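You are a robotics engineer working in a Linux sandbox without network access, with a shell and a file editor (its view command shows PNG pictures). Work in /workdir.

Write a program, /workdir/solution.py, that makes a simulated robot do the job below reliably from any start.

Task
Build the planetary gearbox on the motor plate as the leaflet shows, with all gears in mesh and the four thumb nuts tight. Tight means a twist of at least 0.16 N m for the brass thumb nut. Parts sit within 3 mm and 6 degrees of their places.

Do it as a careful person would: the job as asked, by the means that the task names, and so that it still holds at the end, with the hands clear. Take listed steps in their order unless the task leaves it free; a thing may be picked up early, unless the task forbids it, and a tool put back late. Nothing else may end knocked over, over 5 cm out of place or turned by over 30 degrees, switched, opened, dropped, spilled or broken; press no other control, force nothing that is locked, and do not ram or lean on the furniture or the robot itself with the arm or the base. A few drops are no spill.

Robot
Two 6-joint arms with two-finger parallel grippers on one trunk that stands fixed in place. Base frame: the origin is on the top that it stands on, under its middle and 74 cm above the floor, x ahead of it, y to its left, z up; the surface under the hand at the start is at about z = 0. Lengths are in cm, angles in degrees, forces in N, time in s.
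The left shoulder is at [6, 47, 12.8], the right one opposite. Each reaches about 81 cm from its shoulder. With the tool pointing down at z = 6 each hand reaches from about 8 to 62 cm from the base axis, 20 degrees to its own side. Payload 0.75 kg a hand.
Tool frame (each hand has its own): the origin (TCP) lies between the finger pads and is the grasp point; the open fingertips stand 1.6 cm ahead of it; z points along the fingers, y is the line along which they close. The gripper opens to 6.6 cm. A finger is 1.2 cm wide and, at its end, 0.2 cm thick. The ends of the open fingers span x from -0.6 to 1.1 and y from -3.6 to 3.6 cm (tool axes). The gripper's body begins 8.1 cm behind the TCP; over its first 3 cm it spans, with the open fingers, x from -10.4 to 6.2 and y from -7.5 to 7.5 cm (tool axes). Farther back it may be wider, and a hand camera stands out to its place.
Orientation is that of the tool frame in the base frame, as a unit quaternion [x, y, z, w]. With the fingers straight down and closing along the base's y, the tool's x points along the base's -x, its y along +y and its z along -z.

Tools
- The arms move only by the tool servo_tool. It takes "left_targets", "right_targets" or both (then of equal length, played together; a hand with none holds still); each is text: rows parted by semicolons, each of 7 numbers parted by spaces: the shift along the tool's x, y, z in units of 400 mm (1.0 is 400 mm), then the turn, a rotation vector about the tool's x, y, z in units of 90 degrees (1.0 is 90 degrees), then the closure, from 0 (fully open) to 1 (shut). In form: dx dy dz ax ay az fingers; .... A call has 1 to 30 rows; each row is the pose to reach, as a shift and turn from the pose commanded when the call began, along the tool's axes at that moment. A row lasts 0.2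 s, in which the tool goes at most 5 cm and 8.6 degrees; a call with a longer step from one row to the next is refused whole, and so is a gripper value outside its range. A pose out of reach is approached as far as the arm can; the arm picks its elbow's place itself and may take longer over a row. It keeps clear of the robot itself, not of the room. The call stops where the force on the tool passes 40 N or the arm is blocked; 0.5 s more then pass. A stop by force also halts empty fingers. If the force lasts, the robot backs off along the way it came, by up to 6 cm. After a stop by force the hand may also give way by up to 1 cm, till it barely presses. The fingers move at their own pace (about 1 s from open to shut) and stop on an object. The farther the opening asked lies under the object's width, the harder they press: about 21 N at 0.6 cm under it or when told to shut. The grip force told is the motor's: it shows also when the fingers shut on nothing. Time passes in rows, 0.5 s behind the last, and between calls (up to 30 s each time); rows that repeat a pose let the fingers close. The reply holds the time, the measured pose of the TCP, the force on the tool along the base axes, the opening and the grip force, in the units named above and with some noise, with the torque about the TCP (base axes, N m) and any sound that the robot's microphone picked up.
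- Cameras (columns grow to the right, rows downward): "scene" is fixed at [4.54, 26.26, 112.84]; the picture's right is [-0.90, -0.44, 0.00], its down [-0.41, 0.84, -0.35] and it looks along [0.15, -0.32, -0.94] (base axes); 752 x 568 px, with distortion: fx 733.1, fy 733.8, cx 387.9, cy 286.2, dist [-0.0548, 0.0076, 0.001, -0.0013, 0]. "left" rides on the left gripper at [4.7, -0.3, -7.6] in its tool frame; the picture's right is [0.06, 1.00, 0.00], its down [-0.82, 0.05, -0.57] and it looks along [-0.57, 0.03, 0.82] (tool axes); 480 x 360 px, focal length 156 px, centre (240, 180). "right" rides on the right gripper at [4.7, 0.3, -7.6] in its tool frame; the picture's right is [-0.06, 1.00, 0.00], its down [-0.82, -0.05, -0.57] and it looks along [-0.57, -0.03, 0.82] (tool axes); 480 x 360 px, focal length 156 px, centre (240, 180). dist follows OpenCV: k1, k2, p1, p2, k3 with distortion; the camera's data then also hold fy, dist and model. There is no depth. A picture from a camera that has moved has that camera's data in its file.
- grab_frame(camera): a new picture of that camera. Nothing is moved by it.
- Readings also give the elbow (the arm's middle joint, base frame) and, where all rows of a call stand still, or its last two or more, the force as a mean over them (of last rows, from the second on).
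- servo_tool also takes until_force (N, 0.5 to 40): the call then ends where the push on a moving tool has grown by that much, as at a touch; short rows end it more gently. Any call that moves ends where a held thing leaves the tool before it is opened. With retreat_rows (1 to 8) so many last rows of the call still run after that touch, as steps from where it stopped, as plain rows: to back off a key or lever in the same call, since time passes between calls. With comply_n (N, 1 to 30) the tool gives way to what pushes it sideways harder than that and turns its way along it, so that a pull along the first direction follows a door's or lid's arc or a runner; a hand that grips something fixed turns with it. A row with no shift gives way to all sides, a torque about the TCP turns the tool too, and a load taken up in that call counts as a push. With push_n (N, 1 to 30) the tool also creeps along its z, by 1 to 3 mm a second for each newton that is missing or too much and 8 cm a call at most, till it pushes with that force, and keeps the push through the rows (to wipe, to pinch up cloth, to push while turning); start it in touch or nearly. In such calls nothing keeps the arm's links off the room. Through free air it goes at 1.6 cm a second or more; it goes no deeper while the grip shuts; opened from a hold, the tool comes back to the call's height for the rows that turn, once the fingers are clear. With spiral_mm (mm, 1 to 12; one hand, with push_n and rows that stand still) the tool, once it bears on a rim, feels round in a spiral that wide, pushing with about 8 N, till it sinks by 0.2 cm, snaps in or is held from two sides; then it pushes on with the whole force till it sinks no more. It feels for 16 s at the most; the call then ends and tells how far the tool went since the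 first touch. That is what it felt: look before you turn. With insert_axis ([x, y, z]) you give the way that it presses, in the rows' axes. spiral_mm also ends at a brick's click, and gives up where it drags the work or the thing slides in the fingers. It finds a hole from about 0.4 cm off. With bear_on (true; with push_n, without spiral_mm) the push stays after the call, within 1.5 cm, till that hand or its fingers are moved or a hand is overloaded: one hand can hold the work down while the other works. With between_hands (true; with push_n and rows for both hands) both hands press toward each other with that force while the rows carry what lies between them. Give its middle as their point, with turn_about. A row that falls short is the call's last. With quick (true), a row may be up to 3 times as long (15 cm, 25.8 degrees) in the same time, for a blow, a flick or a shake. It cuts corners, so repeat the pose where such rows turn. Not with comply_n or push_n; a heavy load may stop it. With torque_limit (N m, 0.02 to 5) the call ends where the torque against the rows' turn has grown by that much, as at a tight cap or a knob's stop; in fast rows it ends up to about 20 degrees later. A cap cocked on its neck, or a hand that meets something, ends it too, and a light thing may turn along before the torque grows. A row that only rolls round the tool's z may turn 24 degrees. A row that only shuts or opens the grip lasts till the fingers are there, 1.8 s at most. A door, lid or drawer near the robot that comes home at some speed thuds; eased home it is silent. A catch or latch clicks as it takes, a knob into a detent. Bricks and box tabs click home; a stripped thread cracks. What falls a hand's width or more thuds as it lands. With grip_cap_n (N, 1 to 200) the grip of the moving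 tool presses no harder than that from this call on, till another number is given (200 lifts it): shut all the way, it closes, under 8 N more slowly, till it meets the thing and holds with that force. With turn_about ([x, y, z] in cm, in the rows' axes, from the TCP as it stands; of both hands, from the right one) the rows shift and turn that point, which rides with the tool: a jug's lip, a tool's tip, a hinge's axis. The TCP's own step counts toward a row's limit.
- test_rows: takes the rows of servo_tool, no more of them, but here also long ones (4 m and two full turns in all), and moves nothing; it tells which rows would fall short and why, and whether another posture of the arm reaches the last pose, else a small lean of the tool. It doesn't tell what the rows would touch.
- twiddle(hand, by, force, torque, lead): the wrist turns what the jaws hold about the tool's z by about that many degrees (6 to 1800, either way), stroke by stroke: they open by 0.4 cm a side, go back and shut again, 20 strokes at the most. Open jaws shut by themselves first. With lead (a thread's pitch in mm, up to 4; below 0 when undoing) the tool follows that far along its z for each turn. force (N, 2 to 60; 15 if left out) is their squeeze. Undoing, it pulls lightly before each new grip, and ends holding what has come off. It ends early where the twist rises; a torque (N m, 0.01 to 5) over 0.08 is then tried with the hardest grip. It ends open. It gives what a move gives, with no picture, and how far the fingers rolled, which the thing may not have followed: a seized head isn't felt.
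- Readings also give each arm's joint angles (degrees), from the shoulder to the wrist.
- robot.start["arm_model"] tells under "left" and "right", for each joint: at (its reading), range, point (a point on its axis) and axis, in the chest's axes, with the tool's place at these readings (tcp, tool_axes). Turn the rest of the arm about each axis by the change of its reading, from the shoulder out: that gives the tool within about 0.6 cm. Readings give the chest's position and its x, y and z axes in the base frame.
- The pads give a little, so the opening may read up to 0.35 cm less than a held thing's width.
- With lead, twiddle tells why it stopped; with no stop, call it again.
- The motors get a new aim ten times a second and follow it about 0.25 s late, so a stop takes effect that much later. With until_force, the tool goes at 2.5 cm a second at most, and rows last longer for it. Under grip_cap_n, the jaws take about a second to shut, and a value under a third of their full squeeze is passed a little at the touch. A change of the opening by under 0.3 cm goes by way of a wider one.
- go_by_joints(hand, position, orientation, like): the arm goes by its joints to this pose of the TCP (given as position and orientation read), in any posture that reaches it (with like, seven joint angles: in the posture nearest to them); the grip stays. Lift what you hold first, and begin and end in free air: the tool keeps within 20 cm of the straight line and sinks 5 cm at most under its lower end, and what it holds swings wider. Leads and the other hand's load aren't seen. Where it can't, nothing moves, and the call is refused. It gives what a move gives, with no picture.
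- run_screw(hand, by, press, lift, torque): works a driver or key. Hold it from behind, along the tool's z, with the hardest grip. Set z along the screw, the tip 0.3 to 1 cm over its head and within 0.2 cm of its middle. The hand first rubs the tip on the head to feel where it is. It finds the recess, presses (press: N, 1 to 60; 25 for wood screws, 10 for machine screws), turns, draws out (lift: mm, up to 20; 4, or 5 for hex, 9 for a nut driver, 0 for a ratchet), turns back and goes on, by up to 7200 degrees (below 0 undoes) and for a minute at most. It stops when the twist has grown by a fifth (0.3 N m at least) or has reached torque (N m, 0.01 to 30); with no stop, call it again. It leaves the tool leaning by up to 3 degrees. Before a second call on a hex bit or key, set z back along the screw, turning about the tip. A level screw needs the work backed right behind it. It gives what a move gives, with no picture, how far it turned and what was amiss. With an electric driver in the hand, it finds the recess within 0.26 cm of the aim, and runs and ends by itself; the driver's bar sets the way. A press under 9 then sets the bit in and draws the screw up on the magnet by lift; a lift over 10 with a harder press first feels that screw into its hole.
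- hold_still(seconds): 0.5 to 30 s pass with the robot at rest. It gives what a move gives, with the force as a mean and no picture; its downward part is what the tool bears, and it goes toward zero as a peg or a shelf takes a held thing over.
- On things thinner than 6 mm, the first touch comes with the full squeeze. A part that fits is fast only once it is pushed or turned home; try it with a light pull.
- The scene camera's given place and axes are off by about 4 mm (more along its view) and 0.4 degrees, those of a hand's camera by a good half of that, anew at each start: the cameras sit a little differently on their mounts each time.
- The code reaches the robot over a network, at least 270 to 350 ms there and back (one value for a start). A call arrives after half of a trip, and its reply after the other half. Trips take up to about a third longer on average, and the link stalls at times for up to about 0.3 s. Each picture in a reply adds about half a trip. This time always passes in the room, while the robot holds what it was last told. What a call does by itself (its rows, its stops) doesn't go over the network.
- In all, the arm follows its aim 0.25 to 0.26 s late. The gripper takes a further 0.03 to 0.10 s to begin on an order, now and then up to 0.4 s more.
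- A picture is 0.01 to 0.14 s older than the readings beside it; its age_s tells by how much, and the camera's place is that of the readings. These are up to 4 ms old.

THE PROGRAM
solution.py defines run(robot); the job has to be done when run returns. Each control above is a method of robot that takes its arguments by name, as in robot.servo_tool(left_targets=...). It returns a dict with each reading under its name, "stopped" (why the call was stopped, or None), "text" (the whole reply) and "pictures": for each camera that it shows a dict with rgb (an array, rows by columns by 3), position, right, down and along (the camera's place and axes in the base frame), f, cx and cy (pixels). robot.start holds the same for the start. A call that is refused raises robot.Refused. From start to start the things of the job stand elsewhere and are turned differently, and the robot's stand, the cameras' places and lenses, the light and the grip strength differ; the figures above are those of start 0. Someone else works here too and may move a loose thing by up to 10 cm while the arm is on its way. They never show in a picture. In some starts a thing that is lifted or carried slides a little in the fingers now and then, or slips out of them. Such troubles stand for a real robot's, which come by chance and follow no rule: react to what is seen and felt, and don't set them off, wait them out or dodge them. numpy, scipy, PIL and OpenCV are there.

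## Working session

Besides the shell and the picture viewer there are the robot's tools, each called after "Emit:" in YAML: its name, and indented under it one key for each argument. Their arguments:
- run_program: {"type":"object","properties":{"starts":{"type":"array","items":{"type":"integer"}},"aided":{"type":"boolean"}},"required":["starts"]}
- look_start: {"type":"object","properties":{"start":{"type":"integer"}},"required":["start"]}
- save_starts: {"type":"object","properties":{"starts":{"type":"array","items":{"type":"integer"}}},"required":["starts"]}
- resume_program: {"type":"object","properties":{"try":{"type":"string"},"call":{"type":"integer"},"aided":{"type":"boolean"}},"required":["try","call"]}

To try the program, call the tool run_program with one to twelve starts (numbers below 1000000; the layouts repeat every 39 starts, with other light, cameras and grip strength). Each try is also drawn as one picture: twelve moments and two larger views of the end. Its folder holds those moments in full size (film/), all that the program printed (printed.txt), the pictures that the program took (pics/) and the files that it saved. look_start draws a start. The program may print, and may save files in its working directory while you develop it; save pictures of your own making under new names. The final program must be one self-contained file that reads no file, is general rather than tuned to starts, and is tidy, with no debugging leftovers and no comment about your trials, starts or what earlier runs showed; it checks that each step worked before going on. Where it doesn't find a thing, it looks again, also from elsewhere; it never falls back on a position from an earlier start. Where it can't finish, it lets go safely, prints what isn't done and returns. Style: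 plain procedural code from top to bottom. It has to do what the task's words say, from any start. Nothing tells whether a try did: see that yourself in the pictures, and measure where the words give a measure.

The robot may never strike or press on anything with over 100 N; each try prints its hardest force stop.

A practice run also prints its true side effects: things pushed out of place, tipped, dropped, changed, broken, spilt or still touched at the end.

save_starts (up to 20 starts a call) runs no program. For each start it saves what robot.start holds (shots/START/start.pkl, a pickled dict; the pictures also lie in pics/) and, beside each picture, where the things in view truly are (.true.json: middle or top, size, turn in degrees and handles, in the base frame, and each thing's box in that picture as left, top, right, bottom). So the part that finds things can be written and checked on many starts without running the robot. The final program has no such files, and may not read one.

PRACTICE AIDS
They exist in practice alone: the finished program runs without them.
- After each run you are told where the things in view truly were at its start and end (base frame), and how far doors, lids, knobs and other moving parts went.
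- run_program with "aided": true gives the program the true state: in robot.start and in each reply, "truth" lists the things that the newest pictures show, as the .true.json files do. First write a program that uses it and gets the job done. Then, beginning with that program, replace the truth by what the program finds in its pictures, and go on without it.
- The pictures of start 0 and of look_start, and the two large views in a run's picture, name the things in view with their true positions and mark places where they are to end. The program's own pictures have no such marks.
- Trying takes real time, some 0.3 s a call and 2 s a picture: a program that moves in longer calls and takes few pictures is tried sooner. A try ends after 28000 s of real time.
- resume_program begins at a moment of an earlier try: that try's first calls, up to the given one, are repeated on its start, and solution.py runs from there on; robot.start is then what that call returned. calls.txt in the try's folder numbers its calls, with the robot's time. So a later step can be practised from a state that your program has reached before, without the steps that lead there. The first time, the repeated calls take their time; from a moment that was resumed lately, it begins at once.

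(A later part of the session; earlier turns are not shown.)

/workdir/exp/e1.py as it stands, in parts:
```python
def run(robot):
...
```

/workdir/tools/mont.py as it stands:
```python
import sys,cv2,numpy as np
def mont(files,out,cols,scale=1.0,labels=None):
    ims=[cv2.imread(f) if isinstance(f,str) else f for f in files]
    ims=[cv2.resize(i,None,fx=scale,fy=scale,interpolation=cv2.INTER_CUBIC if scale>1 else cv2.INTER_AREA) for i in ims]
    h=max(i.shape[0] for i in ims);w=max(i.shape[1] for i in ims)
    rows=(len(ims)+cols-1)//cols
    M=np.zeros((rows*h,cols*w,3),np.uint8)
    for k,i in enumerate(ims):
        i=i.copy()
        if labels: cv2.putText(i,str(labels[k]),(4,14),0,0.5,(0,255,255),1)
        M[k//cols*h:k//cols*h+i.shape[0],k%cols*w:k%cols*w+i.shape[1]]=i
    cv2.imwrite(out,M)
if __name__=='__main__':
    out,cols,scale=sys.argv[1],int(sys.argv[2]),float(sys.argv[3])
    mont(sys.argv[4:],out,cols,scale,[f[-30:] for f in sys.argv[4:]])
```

Emit:
run_program:
  starts: [2]

```text
start 2: the program ran to its end; ended at 175 s after 126 calls; force stops 0; side effects: none; picture: runs/006_start2/film.png
truly, at the start (base frame, cm): sun gear middle [34.2, -29.5, 1.7], turned 80.0 degrees; planet bearing middle [27.5, -16.0, 0.6], turned -174.0 degrees; planet gear middle [10.2, 0.9, 1.2], turned 71.0 degrees; pin spacer middle [32.7, -20.0, 1.3], turned -85.0 degrees; planet bearing middle [21.1, 0.8, 0.6], turned 140.0 degrees; planet gear middle [47.2, -29.8, 1.2], turned -169.0 degrees; pin spacer middle [21.0, -28.7, 1.3], turned -6.0 degrees; planet bearing middle [12.1, -20.8, 0.6], turned 116.0 degrees; planet gear middle [12.2, -10.7, 1.2], turned 61.0 degrees; pin spacer middle [29.7, -35.8, 1.3], turned -178.0 degrees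; planet bearing middle [49.1, 6.5, 0.6], turned -75.0 degrees; planet gear middle [42.5, -18.3, 1.2], turned 152.0 degrees; pin spacer middle [14.6, -24.8, 1.3], turned -14.0 degrees; ring gear middle [26.3, 22.9, 1.2], turned -89.0 degrees; cross brace middle [43.5, 16.7, 0.5], turned -178.0 degrees; brass thumb nut middle [59.1, 27.5, 0.9], turned -176.0 degrees
truly, at the end (base frame, cm): sun gear middle [34.2, -29.5, 1.7], turned 80.0 degrees; planet bearing middle [27.5, -16.0, 0.6], turned -174.0 degrees; planet gear middle [10.2, 0.9, 1.2], turned 71.0 degrees; pin spacer middle [32.7, -20.0, 1.3], turned -85.0 degrees; planet bearing middle [21.1, 0.8, 0.6], turned 140.0 degrees; planet gear middle [47.2, -29.8, 1.2], turned -169.0 degrees; pin spacer middle [21.0, -28.7, 1.3], turned -6.0 degrees; planet bearing middle [12.1, -20.8, 0.6], turned 116.0 degrees; planet gear middle [12.2, -10.7, 1.2], turned 61.0 degrees; pin spacer middle [29.7, -35.8, 1.3], turned -178.0 degrees; planet bearing middle [49.1, 6.5, 0.6], turned -75.0 degrees; planet gear middle [42.5, -18.3, 1.2], turned 152.0 degrees; pin spacer middle [14.6, -24.8, 1.3], turned -14.0 degrees; ring gear middle [26.3, 22.9, 1.2], turned -89.0 degrees; cross brace middle [43.5, 16.7, 0.5], turned -178.0 degrees; brass thumb nut middle [59.1, 27.5, 0.9], turned -176.0 degrees
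.2 None {}
 94  right t 134.0 cmd [ 35.  -25.   10.2] err [-0.02 -0.03 -0.23] [-0.5  0.5  0.1] F [1.5, 1.1, -0.8] T [-0.06, 0.09, 0.0] w 6.6 0.0 None {}
 95  right t 135.4 cmd [ 35. -25.  10.] err [ 0.05  0.04 -0.05] [-0.2  0.2  0.1] F [2.6, 0.7, 0.9] T [-0.05, 0.04, 0.02] w 6.6 0.0 None {}
 96  right t 136.7 cmd [ 35. -25.  10.] err [ 0.04  0.03 -0.05] [-0.2  0.2  0.1] F [0.8, 0.8, 0.3] T [-0.01, 0.02, 0.03] w 5.0 0.1 None {}
 98  right t 138.4 cmd [ 35. -25.  10.] err [ 0.12  0.01 -0.08] [-0.3 -0.1  0. ] F [2.0, 0.7, 0.8] T [-0.06, 0.09, 0.0] w 3.3 0.0 None {}
100  right t 140.1 cmd [ 35. -25.  10.] err [ 0.11  0.   -0.09] [-0.3  0.   0. ] F [1.4, 1.2, 1.1] T [-0.07, 0.04, -0.01] w 1.6 0.0 None {}
102  right t 141.8 cmd [ 35. -25.  10.] err [ 0.1   0.   -0.09] [-0.3  0.   0. ] F [1.0, 0.9, -0.1] T [-0.09, 0.03, 0.03] w 0.0 24.6 None {}
104  right t 144.2 cmd [ 35. -25.  10.] err [ 0.09 -0.01 -0.1 ] [-0.3  0.   0. ] F [1.0, 1.6, 0.5] T [-0.04, 0.02, -0.03] w 6.6 0.2 None {}
106  right t 147.7 cmd [ 30. -47.  30.] err [-0.07 -0.04 -0.55] [ 0.3  0.7 -0.1] F [0.5, -0.1, -2.6] T [-0.02, -0.08, -0.03] w 6.6 0.1 None {}
107  left t 151.1 cmd [26.3 22.9 16. ] err [-0.01  0.4  -0.24] [ 0.9  0.  -0.1] F [-0.4, 3.0, -0.7] T [0.13, 0.09, -0.03] w 6.6 0.0 None {}
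109  left t 153.6 cmd [26.3 22.9  8. ] err [0.28 0.04 0.29] [ 0.3 -0.5  0. ] F [-0.4, 0.0, 1.8] T [0.12, 0.05, -0.03] w 6.6 0.1 None {}
111  left t 156.2 cmd [32.  22.9  5. ] err [-0.2   0.43 -0.09] [0.8 0.2 0. ] F [-1.7, 2.2, -0.3] T [0.08, 0.03, 0.0] w 6.6 0.0 None {}
113  left t 158.6 cmd [32.  22.9 10. ] err [-0.11  0.32 -0.78] [1.3 0.7 0. ] F [-0.1, 0.0, -3.6] T [-0.05, -0.08, 0.02] w 6.6 0.0 None {}
115  left t 161.6 cmd [43.5 16.7  8. ] err [-0.13  0.15 -0.12] [0.6 0.1 0. ] F [-3.5, 2.9, -0.8] T [-0.02, -0.07, 0.02] w 6.6 0.0 None {}
117  left t 163.9 cmd [43.5 16.7  4.5] err [ 0.15 -0.04  0.19] [ 0.3 -0.3  0. ] F [0.2, -0.1, 1.7] T [0.14, 0.11, 0.01] w 6.6 0.1 None {}
119  left t 166.2 cmd [43.5 16.7 10. ] err [-0.17  0.2  -1.46] [1.6 1.3 0. ] F [-0.2, 0.4, -2.3] T [-0.02, -0.09, -0.02] w 6.6 0.0 None {}
121  left t 169.5 cmd [59.1 27.5  8. ] err [ 0.03  0.21 -0.12] [0.3 0.5 0.3] F [-8.1, 2.6, -0.4] T [-0.02, -0.06, 0.03] w 6.6 0.1 None {}
123  left t 171.8 cmd [59.1 27.5  4.5] err [0.23 0.14 0.31] [0.2 0.  0.2] F [1.1, -0.7, 1.3] T [0.04, 0.11, 0.0] w 6.6 0.0 None {}
125  left t 174.6 cmd [50.  27.5 12. ] err [ 0.1   0.08 -0.97] [0.7 1.1 0. ] F [4.7, -2.2, 0.8] T [0.01, 0.03, 0.0] w 6.6 0.1 None {}
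```

```bash
cd /workdir; cut -c1-170 runs/006_start2/printed.txt | head -85; cat > tools/lg.py <<'E'
import pickle,glob,sys,cv2,numpy as np
sys.path.insert(0,'/workdir/tools')
from mont import mont
def rd(run):
    d=glob.glob(f'/workdir/runs/{int(run):03d}_*')[0] if not isinstance(run,str) or run.isdigit() else run
    return d
def load(run): return pickle.load(open(rd(run)+'/log.pkl','rb'))
def pics(L,cam=None):
    return [(i,c,p) for i,(n,k,r) in enumerate(L) for c,p in r.get('pictures',{}).items() if (cam is None or c==cam) and i>0]
E
python3 - <<'E'
import sys;sys.path.insert(0,'tools')
from lg import *
L=load(6);P=pics(L,'right')
mont([p['rgb'][::-1,::-1,::-1] for i,c,p in P[:15]],'view/a.png',3,1.1,[i for i,c,p in P])
E
```

```text
  1  left t 1.5 cmd [30. 47. 30.] err [0.25 0.04 0.06] [ 0.1 -0.1  0. ] F [2.3, 1.5, 1.4] T [0.0, -0.03, -0.02] w 6.6 0.1 None {}
  2  right t 3.2 cmd [ 30. -47.  30.] err [ 0.21 -0.05  0.  ] [ 0.1  0.6 -0.2] F [3.1, -0.1, 2.2] T [0.01, 0.07, 0.01] w 6.6 0.1 None {}
  4  right t 6.7 cmd [ 32. -25.  22.] err [-0.22 -0.2  -0.16] [-0.3  0.2 -0.1] F [-1.5, -2.6, -1.7] T [-0.03, 0.1, 0.04] w 6.6 0.1 None {}
  6  right t 10.0 cmd [32. -6. 20.] err [-0.05 -0.12 -0.21] [-0.5 -0.2  0. ] F [-3.8, -4.9, -2.8] T [0.09, -0.05, -0.03] w 6.6 0.0 None {}
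  8  right t 12.6 cmd [35.5 -2.  16. ] err [-0.07 -0.07 -0.15] [-0.5 -0.2 -0.2] F [-4.1, -6.0, -1.5] T [0.08, -0.02, 0.04] w 6.6 0.1 None {}
 10  right t 14.8 cmd [35.5 -2.  13. ] err [ 0.    0.02 -0.44] [-0.7  0.  -0.1] F [1.2, 2.9, 1.3] T [-0.06, 0.09, -0.01] w 6.6 0.0 None {}
 12  right t 16.9 cmd [38. -2. 13.] err [ 0.11 -0.19 -0.15] [-0.5 -0.1 -0.5] F [-3.1, -6.0, -1.1] T [0.06, -0.03, -0.02] w 6.6 0.0 None {}
 14  right t 20.4 cmd [35.5 -2.  13. ] err [ 0.23 -0.09 -1.47] [-1.6  0.6 -0.4] F [2.7, 3.6, -0.8] T [0.08, -0.02, -0.01] w 6.6 0.1 None {}
 16  right t 23.5 cmd [35.5 -2.  13. ] err [ 0.16 -0.17 -1.48] [-1.8  0.5 -0.2] F [1.3, 2.9, -0.7] T [-0.01, 0.05, -0.01] w 6.6 0.1 None {}
 18  right t 26.6 cmd [35.5 -2.  13. ] err [ 0.15 -0.07 -1.45] [-1.5  0.5 -0.4] F [5.1, 6.9, 0.3] T [-0.07, 0.04, -0.03] w 6.6 0.1 None {}
 20  right t 30.9 cmd [34. -5. 13.] err [-0.28 -0.57 -1.34] [-3.5  0.1  4. ] F [-4.7, -8.5, 1.4] T [-0.1, 0.04, 0.64] w 6.59 0.1 None {}
 22  right t 33.4 cmd [ 30. -10.  11.] err [ 0.09 -0.16 -0.64] [-1.1 -0.  -0.1] F [2.3, 3.3, -1.4] T [-0.06, 0.05, -0.05] w 6.6 0.0 None {}
 24  right t 35.7 cmd [ 27. -14.   9.] err [ 0.15 -0.17 -0.48] [-1.  -0.1 -0.1] F [1.7, 2.0, 0.0] T [-0.08, 0.05, 0.0] w 6.6 0.1 None {}
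 26  right t 38.8 cmd [ 27. -14.   9.] err [-0.02 -0.28 -0.06] [-0.4 -0.4  0.1] F [-1.7, -2.8, -0.5] T [0.07, -0.04, -0.01] w 6.6 0.0 None {}
 28  right t 42.0 cmd [ 33. -15.   9.] err [0.14 0.01 0.17] [-0.3 -0.3 -0. ] F [0.8, 0.9, 1.2] T [-0.02, 0.05, 0.08] w 6.6 0.2 None {}
 30  right t 46.3 cmd [23. -2. 11.] err [ 0.07 -0.31 -0.2 ] [-0.7 -0.6  0.3] F [-0.7, -3.7, -0.3] T [0.03, -0.05, 0.06] w 6.6 0.0 None {}
 32  right t 49.6 cmd [23. -2. 11.] err [ 0.2  -0.26 -0.2 ] [-0.6 -0.7  0.4] F [-2.1, -4.2, -0.5] T [0.08, -0.06, 0.02] w 6.6 0.0 None {}
 34  right t 51.9 cmd [ 24. -12.  12.] err [ 0.1   0.05 -0.74] [-1.1  0.  -0.1] F [1.8, 4.1, -0.8] T [-0.09, -0.02, 0.04] w 6.6 0.0 None {}
 35  right t 54.0 cmd [ 27.5 -16.    8. ] err [ 0.01 -0.07 -0.48] [-0.8  0.1  0.1] F [2.3, 2.6, -0.1] T [-0.05, 0.0, 0.01] w 6.6 0.1 None {}
 37  right t 56.3 cmd [ 27.5 -16.    4. ] err [0.13 0.1  0.3 ] [ 0.1 -0.6  0.1] F [0.3, 0.5, 1.2] T [-0.09, 0.03, -0.01] w 6.6 0.0 None {}
 39  right t 58.7 cmd [ 27.5 -16.    8. ] err [-0.17 -0.36 -0.95] [-1.4  0.5  0.1] F [0.8, 1.0, -2.0] T [0.06, -0.09, 0.0] w 6.6 0.1 None {}
 41  right t 61.1 cmd [ 32.7 -20.    8. ] err [-0.09 -0.3  -0.56] [-0.7  0.3  0. ] F [0.1, -0.9, -1.1] T [0.04, -0.06, 0.02] w 6.6 0.0 None {}
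 43  right t 63.4 cmd [ 32.7 -20.    4.5] err [ 0.18 -0.01  0.28] [ 0.1 -0.5  0. ] F [-0.8, 1.2, 1.6] T [-0.07, 0.07, 0.01] w 6.6 0.1 None {}
 45  right t 65.7 cmd [ 32.7 -20.    8. ] err [-0.11 -0.28 -0.91] [-1.1  0.8  0. ] F [-0.2, -0.1, -1.9] T [0.05, -0.06, 0.03] w 6.6 0.0 None {}
 47  right t 68.5 cmd [ 34.2 -29.5   8. ] err [ 0.12 -0.02 -0.35] [-0.3  0.5  0.1] F [3.4, 1.4, -0.6] T [-0.05, 0.05, 0.02] w 6.6 0.0 None {}
 49  right t 70.5 cmd [ 34.2 -29.5   5. ] err [0.26 0.08 0.45] [ 0.2 -0.5  0.1] F [0.3, 0.4, 0.8] T [-0.04, 0.06, 0.02] w 6.6 0.0 None {}
 51  right t 72.6 cmd [ 36.2 -29.5   6. ] err [-0.13 -0.1   0.16] [ 0.  -0.1  0.1] F [-2.8, -1.3, 0.0] T [0.04, -0.11, 0.0] w 6.6 0.1 None {}
 53  right t 74.8 cmd [ 36.2 -29.5   8. ] err [-0.27 -0.15 -0.59] [-0.6  1.   0.1] F [-0.8, 0.5, -1.8] T [0.05, -0.11, -0.01] w 6.6 0.0 None {}
 55  right t 77.7 cmd [ 42.5 -18.3   8. ] err [-0.08 -0.22 -0.01] [-0.1  0.1  0.1] F [-3.9, -2.7, 0.0] T [0.04, -0.05, 0.04] w 6.6 0.1 None {}
 57  right t 79.9 cmd [ 42.5 -18.3   5. ] err [0.19 0.02 0.45] [ 0.2 -0.3  0.1] F [0.5, 0.0, 1.4] T [-0.04, 0.08, 0.06] w 6.6 0.2 None {}
 59  right t 82.2 cmd [ 42.5 -18.3   9. ] err [-0.1  -0.21 -1.25] [-1.   1.3  0.1] F [0.1, -0.4, -2.4] T [0.08, -0.07, -0.03] w 6.6 0.0 None {}
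 61  right t 84.9 cmd [ 35. -25.  10.] err [ 0.02  0.09 -0.51] [-0.5  0.6  0.1] F [2.5, 1.8, 0.0] T [-0.02, 0.04, -0.03] w 6.6 0.0 None {}
 62  right t 86.7 cmd [ 35. -25.  10.] err [ 0.01  0.07 -0.5 ] [-0.5  0.6  0.1] F [3.0, 3.1, -0.2] T [-0.03, 0.03, -0.01] w 6.6 0.0 None {}
 63  right t 88.6 cmd [ 35. -25.  10.] err [ 0.    0.06 -0.49] [-0.5  0.6  0. ] F [2.7, 1.7, -1.3] T [-0.03, 0.02, 0.02] w 6.6 0.1 None {}
 64  right t 90.4 cmd [ 35. -25.  10.] err [-0.01  0.04 -0.48] [-0.5  0.6  0. ] F [2.0, 2.0, 0.0] T [-0.01, 0.04, -0.02] w 6.6 0.0 None {}
 65  right t 92.2 cmd [ 35. -25.  10.] err [-0.03  0.02 -0.49] [-0.5  0.6  0. ] F [2.9, 2.1, -0.7] T [-0.01, 0.02, 0.02] w 6.6 0.1 None {}
 66  right t 93.6 cmd [ 35.05 -25.    10.  ] err [-0.08  0.02 -0.48] [-0.5  0.6  0. ] F [1.4, 1.2, -0.7] T [-0.02, 0.03, -0.01] w 6.6 0.1 None {}
 67  right t 95.0 cmd [ 35.1 -25.   10. ] err [-0.11 -0.01 -0.46] [-0.5  0.5  0.1] F [0.7, 0.7, -0.3] T [0.0, 0.07, -0.02] w 6.6 0.0 None {}
 68  right t 96.5 cmd [ 35.2 -25.   10. ] err [-0.15 -0.06 -0.42] [-0.5  0.5  0.1] F [-0.3, -1.0, -1.2] T [0.02, -0.03, -0.06] w 6.6 0.1 None {}
 69  right t 97.9 cmd [ 35.3 -25.   10. ] err [-0.19 -0.08 -0.4 ] [-0.5  0.5  0.1] F [-0.2, -0.6, -0.8] T [0.02, -0.04, -0.03] w 6.6 0.1 None {}
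 70  right t 99.4 cmd [ 35.5 -25.   10. ] err [-0.24 -0.11 -0.27] [-0.3  0.3  0.1] F [-2.6, -1.0, -0.8] T [0.1, -0.05, 0.03] w 6.6 0.0 None {}
 71  right t 100.9 cmd [ 35.45 -25.    10.  ] err [-0.16 -0.1  -0.25] [-0.2  0.3  0.1] F [-1.8, -1.3, -0.9] T [0.05, -0.07, 0.0] w 6.6 0.0 None {}
 72  right t 102.3 cmd [ 35.4 -25.   10. ] err [-0.09 -0.09 -0.23] [-0.2  0.2  0.1] F [-1.1, 0.3, -1.3] T [0.0, -0.04, 0.01] w 6.6 0.0 None {}
 73  right t 103.7 cmd [ 35.3 -25.   10. ] err [ 0.01 -0.09 -0.22] [-0.2  0.2  0.1] F [-0.2, 0.2, 0.2] T [-0.01, -0.04, -0.01] w 6.6 0.1 None {}
 74  right t 105.2 cmd [ 35.2 -25.   10. ] err [ 0.11 -0.09 -0.22] [-0.2  0.2  0.1] F [0.6, 0.8, -0.8] T [-0.01, 0.0, -0.01] w 6.6 0.1 None {}
 75  right t 106.6 cmd [ 35. -25.  10.] err [ 0.23 -0.02 -0.21] [-0.2  0.2  0.1] F [2.7, 1.7, 0.3] T [-0.02, 0.02, 0.01] w 6.6 0.1 None {}
 76  right t 108.0 cmd [ 35.   -24.95  10.  ] err [ 0.21 -0.08 -0.22] [-0.2  0.2  0.1] F [2.1, 2.1, -0.1] T [-0.06, 0.03, 0.01] w 6.6 0.0 None {}
 77  right t 109.5 cmd [ 35.  -24.9  10. ] err [ 0.14 -0.08 -0.25] [-0.2  0.3  0. ] F [1.9, 1.4, -0.3] T [-0.02, 0.03, -0.01] w 6.6 0.1 None {}
 78  right t 110.9 cmd [ 35.  -24.8  10. ] err [ 0.1  -0.15 -0.26] [-0.2  0.3  0. ] F [1.3, 0.7, 0.4] T [-0.02, 0.02, 0.01] w 6.6 0.1 None {}
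 79  right t 112.3 cmd [ 35.  -24.7  10. ] err [ 0.05 -0.17 -0.26] [-0.2  0.3  0. ] F [0.0, 0.0, -0.2] T [0.04, -0.06, -0.01] w 6.6 0.0 None {}
 80  right t 113.7 cmd [ 35.  -24.5  10. ] err [-0.05 -0.26 -0.21] [-0.3  0.3  0. ] F [-1.5, -1.7, -1.5] T [0.06, -0.09, -0.02] w 6.6 0.1 None {}
 81  right t 115.2 cmd [ 35.   -24.55  10.  ] err [-0.03 -0.19 -0.18] [-0.2  0.3  0. ] F [-0.4, -0.4, -0.1] T [0.08, -0.06, 0.05] w 6.6 0.1 None {}
 82  right t 116.6 cmd [ 35.  -24.6  10. ] err [-0.02 -0.13 -0.17] [-0.2  0.2  0. ] F [-0.5, 0.5, -0.1] T [0.02, 0.01, 0.02] w 6.6 0.0 None {}
 83  right t 118.0 cmd [ 35.  -24.7  10. ] err [-0.02 -0.03 -0.16] [-0.2  0.2  0. ] F [0.0, 1.6, -0.5] T [-0.03, -0.02, -0.01] w 6.6 0.1 None {}
 84  right t 119.5 cmd [ 35.  -24.8  10. ] err [-0.02  0.06 -0.16] [-0.2  0.2  0. ] F [0.6, -0.2, -0.4] T [0.03, 0.0, 0.0] w 6.6 0.0 None {}
 85  right t 120.9 cmd [ 35. -25.  10.] err [ 0.1   0.16 -0.18] [-0.2  0.2  0. ] F [1.9, 1.7, -0.1] T [-0.01, 0.04, 0.0] w 6.6 0.1 None {}
 86  right t 122.3 cmd [ 35.   -25.    10.05] err [ 0.08  0.15 -0.23] [-0.2  0.2  0. ] F [0.9, 1.3, 0.0] T [-0.05, 0.01, -0.02] w 6.6 0.0 None {}
 87  right t 123.8 cmd [ 35.  -25.   10.1] err [ 0.08  0.14 -0.28] [-0.2  0.2  0.1] F [1.3, 1.3, -1.6] T [0.07, -0.04, -0.02] w 6.6 0.1 None {}
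 88  right t 125.3 cmd [ 35.  -25.   10.2] err [ 0.02  0.08 -0.36] [-0.3  0.5  0.1] F [1.7, 1.4, -0.4] T [0.04, -0.06, 0.02] w 6.6 0.0 None {}
 89  right t 126.8 cmd [ 35.  -25.   10.3] err [-0.03  0.04 -0.45] [-0.5  0.5  0.1] F [1.5, 1.2, -0.1] T [0.08, -0.07, -0.02] w 6.6 0.3 None {}
 90  right t 128.2 cmd [ 35.  -25.   10.5] err [-0.11 -0.1  -0.63] [-0.6  0.8  0.1] F [0.6, 0.1, -1.9] T [0.1, -0.09, 0.04] w 6.6 0.1 None {}
 91  right t 129.7 cmd [ 35.   -25.    10.45] err [-0.1  -0.1  -0.54] [-0.6  0.7  0.1] F [1.1, 0.5, -1.4] T [0.0, 0.0, 0.0] w 6.6 0.0 None {}
 92  right t 131.1 cmd [ 35.  -25.   10.4] err [-0.08 -0.06 -0.46] [-0.6  0.7  0.1] F [0.7, 0.8, -1.1] T [-0.06, 0.04, -0.04] w 6.6 0.1 None {}
 93  right t 132.5 cmd [ 35.  -25.   10.3] err [-0.06 -0.05 -0.34] [-0.5  0.6  0.1] F [1.7, 0.9, -0.5] T [-0.08, 0.06, 0.02] w 6.6 0.2 None {}
 94  right t 134.0 cmd [ 35.  -25.   10.2] err [-0.02 -0.03 -0.23] [-0.5  0.5  0.1] F [1.5, 1.1, -0.8] T [-0.06, 0.09, 0.0] w 6.6 0.0 None {}
 95  right t 135.4 cmd [ 35. -25.  10.] err [ 0.05  0.04 -0.05] [-0.2  0.2  0.1] F [2.6, 0.7, 0.9] T [-0.05, 0.04, 0.02] w 6.6 0.0 None {}
 96  right t 136.7 cmd [ 35. -25.  10.] err [ 0.04  0.03 -0.05] [-0.2  0.2  0.1] F [0.8, 0.8, 0.3] T [-0.01, 0.02, 0.03] w 5.0 0.1 None {}
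 98  right t 138.4 cmd [ 35. -25.  10.] err [ 0.12  0.01 -0.08] [-0.3 -0.1  0. ] F [2.0, 0.7, 0.8] T [-0.06, 0.09, 0.0] w 3.3 0.0 None {}
100  right t 140.1 cmd [ 35. -25.  10.] err [ 0.11  0.   -0.09] [-0.3  0.   0. ] F [1.4, 1.2, 1.1] T [-0.07, 0.04, -0.01] w 1.6 0.0 None {}
102  right t 141.8 cmd [ 35. -25.  10.] err [ 0.1   0.   -0.09] [-0.3  0.   0. ] F [1.0, 0.9, -0.1] T [-0.09, 0.03, 0.03] w 0.0 24.6 None {}
104  right t 144.2 cmd [ 35. -25.  10.] err [ 0.09 -0.01 -0.1 ] [-0.3  0.   0. ] F [1.0, 1.6, 0.5] T [-0.04, 0.02, -0.03] w 6.6 0.2 None {}
106  right t 147.7 cmd [ 30. -47.  30.] err [-0.07 -0.04 -0.55] [ 0.3  0.7 -0.1] F [0.5, -0.1, -2.6] T [-0.02, -0.08, -0.03] w 6.6 0.1 None {}
107  left t 151.1 cmd [26.3 22.9 16. ] err [-0.01  0.4  -0.24] [ 0.9  0.  -0.1] F [-0.4, 3.0, -0.7] T [0.13, 0.09, -0.03] w 6.6 0.0 None {}
109  left t 153.6 cmd [26.3 22.9  8. ] err [0.28 0.04 0.29] [ 0.3 -0.5  0. ] F [-0.4, 0.0, 1.8] T [0.12, 0.05, -0.03] w 6.6 0.1 None {}
111  left t 156.2 cmd [32.  22.9  5. ] err [-0.2   0.43 -0.09] [0.8 0.2 0. ] F [-1.7, 2.2, -0.3] T [0.08, 0.03, 0.0] w 6.6 0.0 None {}
113  left t 158.6 cmd [32.  22.9 10. ] err [-0.11  0.32 -0.78] [1.3 0.7 0. ] F [-0.1, 0.0, -3.6] T [-0.05, -0.08, 0.02] w 6.6 0.0 None {}
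115  left t 161.6 cmd [43.5 16.7  8. ] err [-0.13  0.15 -0.12] [0.6 0.1 0. ] F [-3.5, 2.9, -0.8] T [-0.02, -0.07, 0.02] w 6.6 0.0 None {}
117  left t 163.9 cmd [43.5 16.7  4.5] err [ 0.15 -0.04  0.19] [ 0.3 -0.3  0. ] F [0.2, -0.1, 1.7] T [0.14, 0.11, 0.01] w 6.6 0.1 None {}
119  left t 166.2 cmd [43.5 16.7 10. ] err [-0.17  0.2  -1.46] [1.6 1.3 0. ] F [-0.2, 0.4, -2.3] T [-0.02, -0.09, -0.02] w 6.6 0.0 None {}
121  left t 169.5 cmd [59.1 27.5  8. ] err [ 0.03  0.21 -0.12] [0.3 0.5 0.3] F [-8.1, 2.6, -0.4] T [-0.02, -0.06, 0.03] w 6.6 0.1 None {}
123  left t 171.8 cmd [59.1 27.5  4.5] err [0.23 0.14 0.31] [0.2 0.  0.2] F [1.1, -0.7, 1.3] T [0.04, 0.11, 0.0] w 6.6 0.0 None {}
125  left t 174.6 cmd [50.  27.5 12. ] err [ 0.1   0.08 -0.97] [0.7 1.1 0. ] F [4.7, -2.2, 0.8] T [0.01, 0.03, 0.0] w 6.6 0.1 None {}
```

View /workdir/view/a.png

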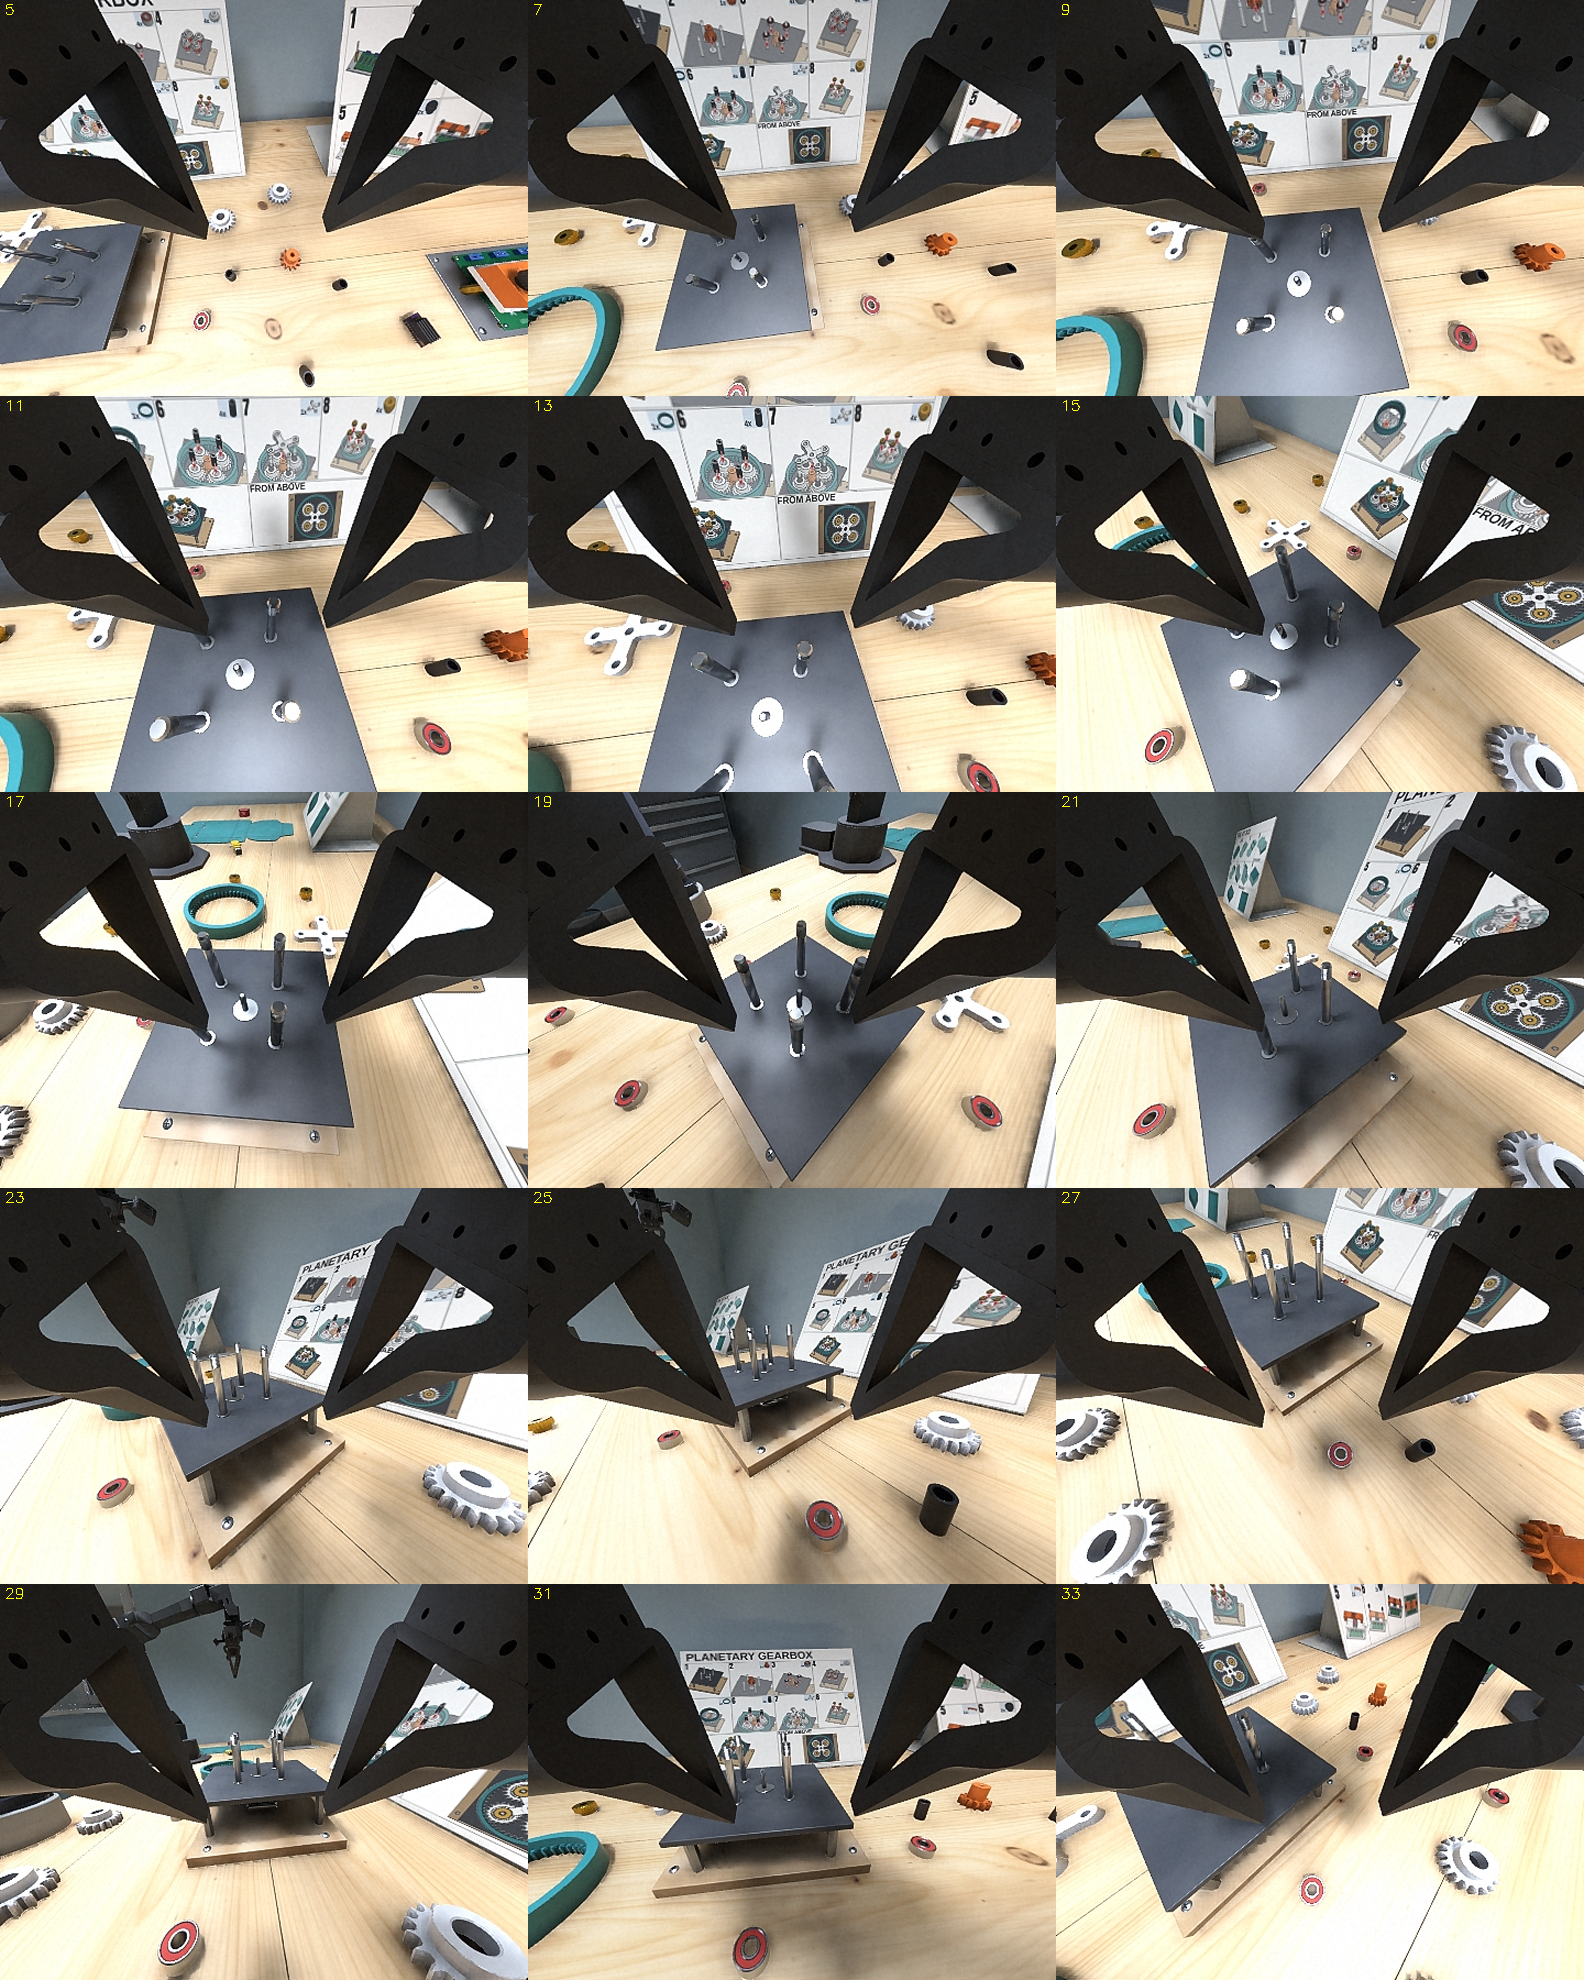

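```bash
cd /workdir; python3 - <<'E'
import sys;sys.path.insert(0,'tools')
from lg import *
L=load(6)
def im(i): 
    p=list(L[i][2]['pictures'].values())[0]; return p['rgb'][::-1,::-1,::-1]
def crop(i,x,y,w=130,h=110): return im(i)[y:y+h,x:x+w]
mont([crop(11,140,200),crop(13,160,225),crop(15,160,195),crop(21,180,135),crop(27,150,25),crop(31,175,125)],'view/a.png',3,4.5)
P=pics(L)
mont([p['rgb'][::-1,::-1,::-1] for i,c,p in P if i in(38,44,50,52,58,99,103,110,112,118,124,116)],'view/b.png',3,1.2,[i for i,c,p in P if i in(38,44,50,52,58,99,103,110,112,118,124,116)])
E
```

```text
(no output)
```

View /workdir/view/a.png

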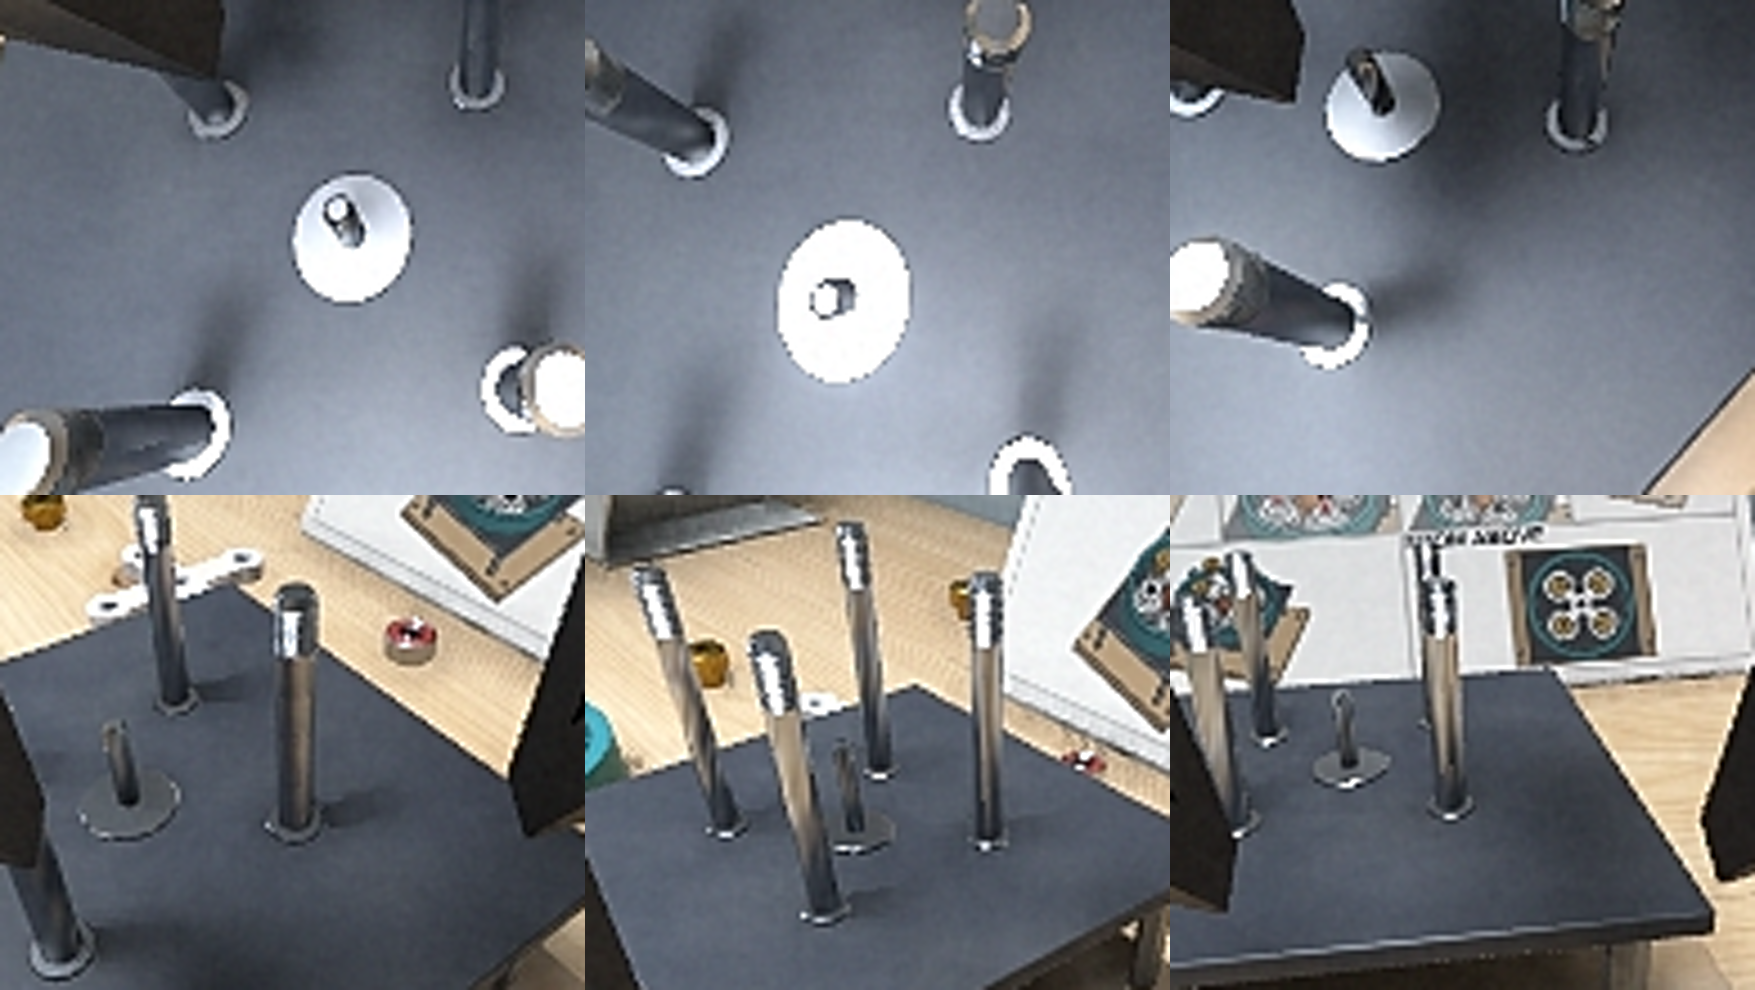

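View /workdir/view/b.png

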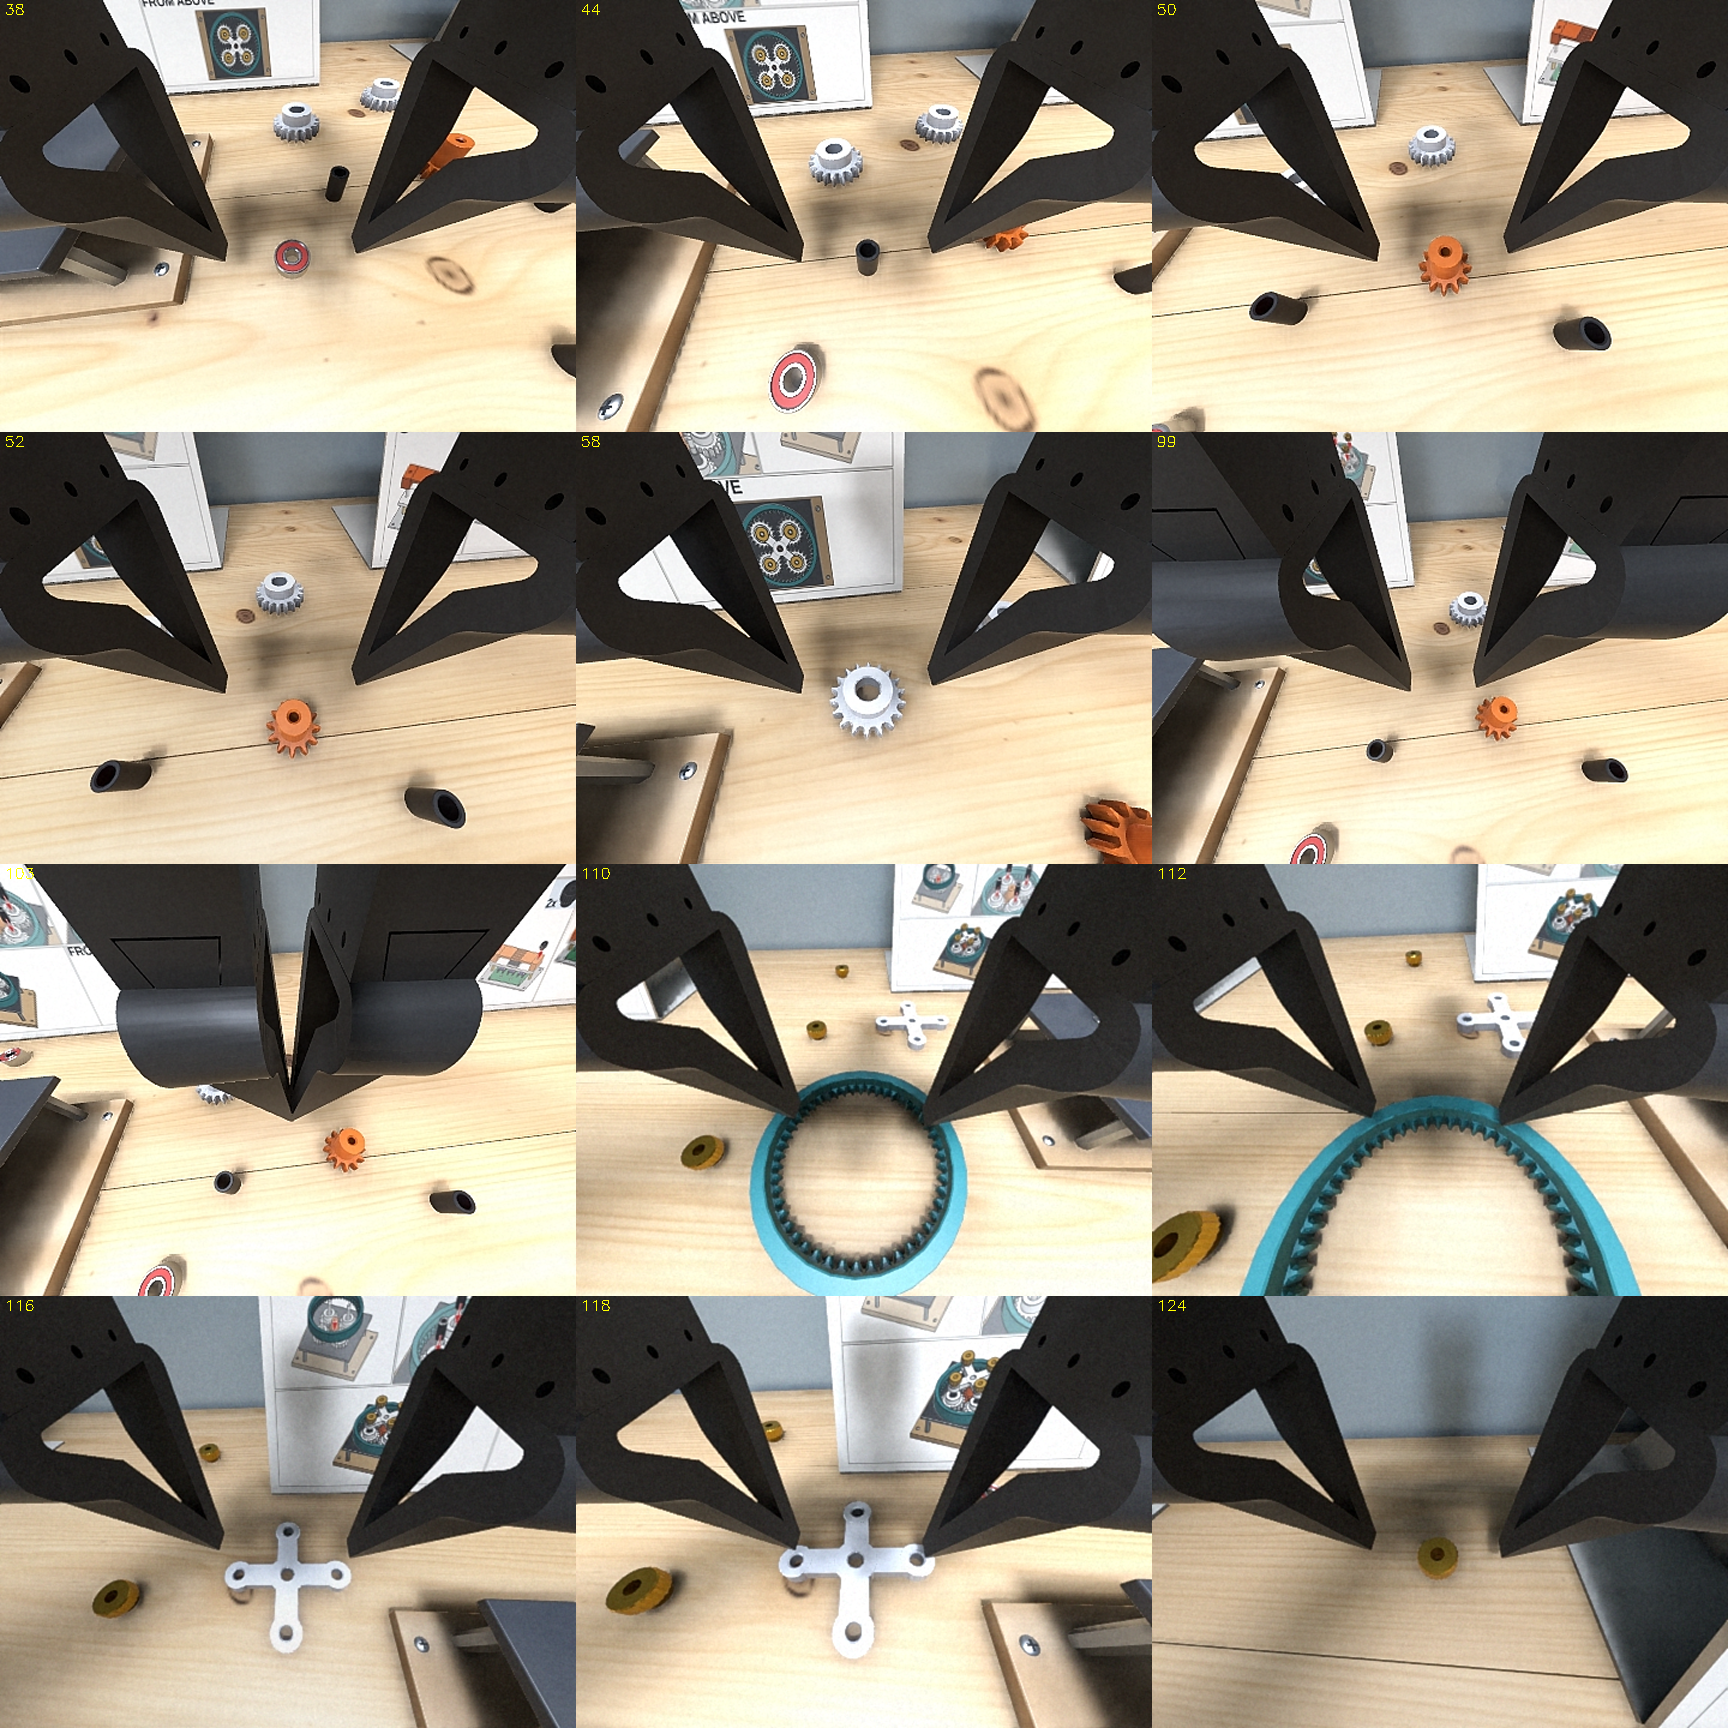

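```bash
cd /workdir; cat > tools/ov.py <<'E'
import numpy as np,cv2
def camR(p): 
    R=np.stack([p['right'],p['down'],p['along']],1); u,s,v=np.linalg.svd(R); return u@v
def prj(R,t,X,f=156.5):
    c=(np.asarray(X,float)-t)@R
    return c[...,:2]/np.maximum(c[...,2:],1e-3)*f+[240,180]
def circ(c,r,n=40):
    a=np.linspace(0,2*np.pi,n);return np.array(c)+r*np.stack([np.cos(a),np.sin(a),0*a],1)
def draw(rgb,curves,k=3,off=0.5,pts=None,flip=True):
    im=cv2.resize(np.ascontiguousarray(rgb[...,::-1]),None,fx=k,fy=k,interpolation=cv2.INTER_CUBIC)
    for c in curves:
        q=np.clip(((c+off)*k-0.5)*16,-1e6,1e6).astype(np.int32)
        cv2.polylines(im,[q],False,(0,255,0),1,cv2.LINE_AA,4)
    if pts is not None:
        for q in pts: cv2.circle(im,tuple((((q+off)*k-.5)*16).astype(int)),16,(0,0,255),-1,cv2.LINE_AA,4)
    return im[::-1,::-1].copy() if flip else im
E
python3 - <<'E'
import sys;sys.path.insert(0,'tools')
from lg import *;from ov import *
L=load(6)
out=[]
C=np.array([35.3,-1.9,5.0])
for i in (7,9,11,15,17,21,27,29,31):
    p=L[i][2]['pictures']['right'];R=camR(p);t=p['position']
    cs=[C+np.array([[1,1,0],[1,-1,0],[-1,-1,0],[-1,1,0],[1,1,0]])*7.5,circ(C,1.1)]
    for a in(-1,1):
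        for b in(-1,1): cs+=[C+[[a*2.65,b*2.65,0],[a*2.65,b*2.65,5]]]
    out.append(draw(p['rgb'],[prj(R,t,c) for c in cs],1))
mont(out,'view/a.png',3,1.1)
E
```

```text
(no output)
```

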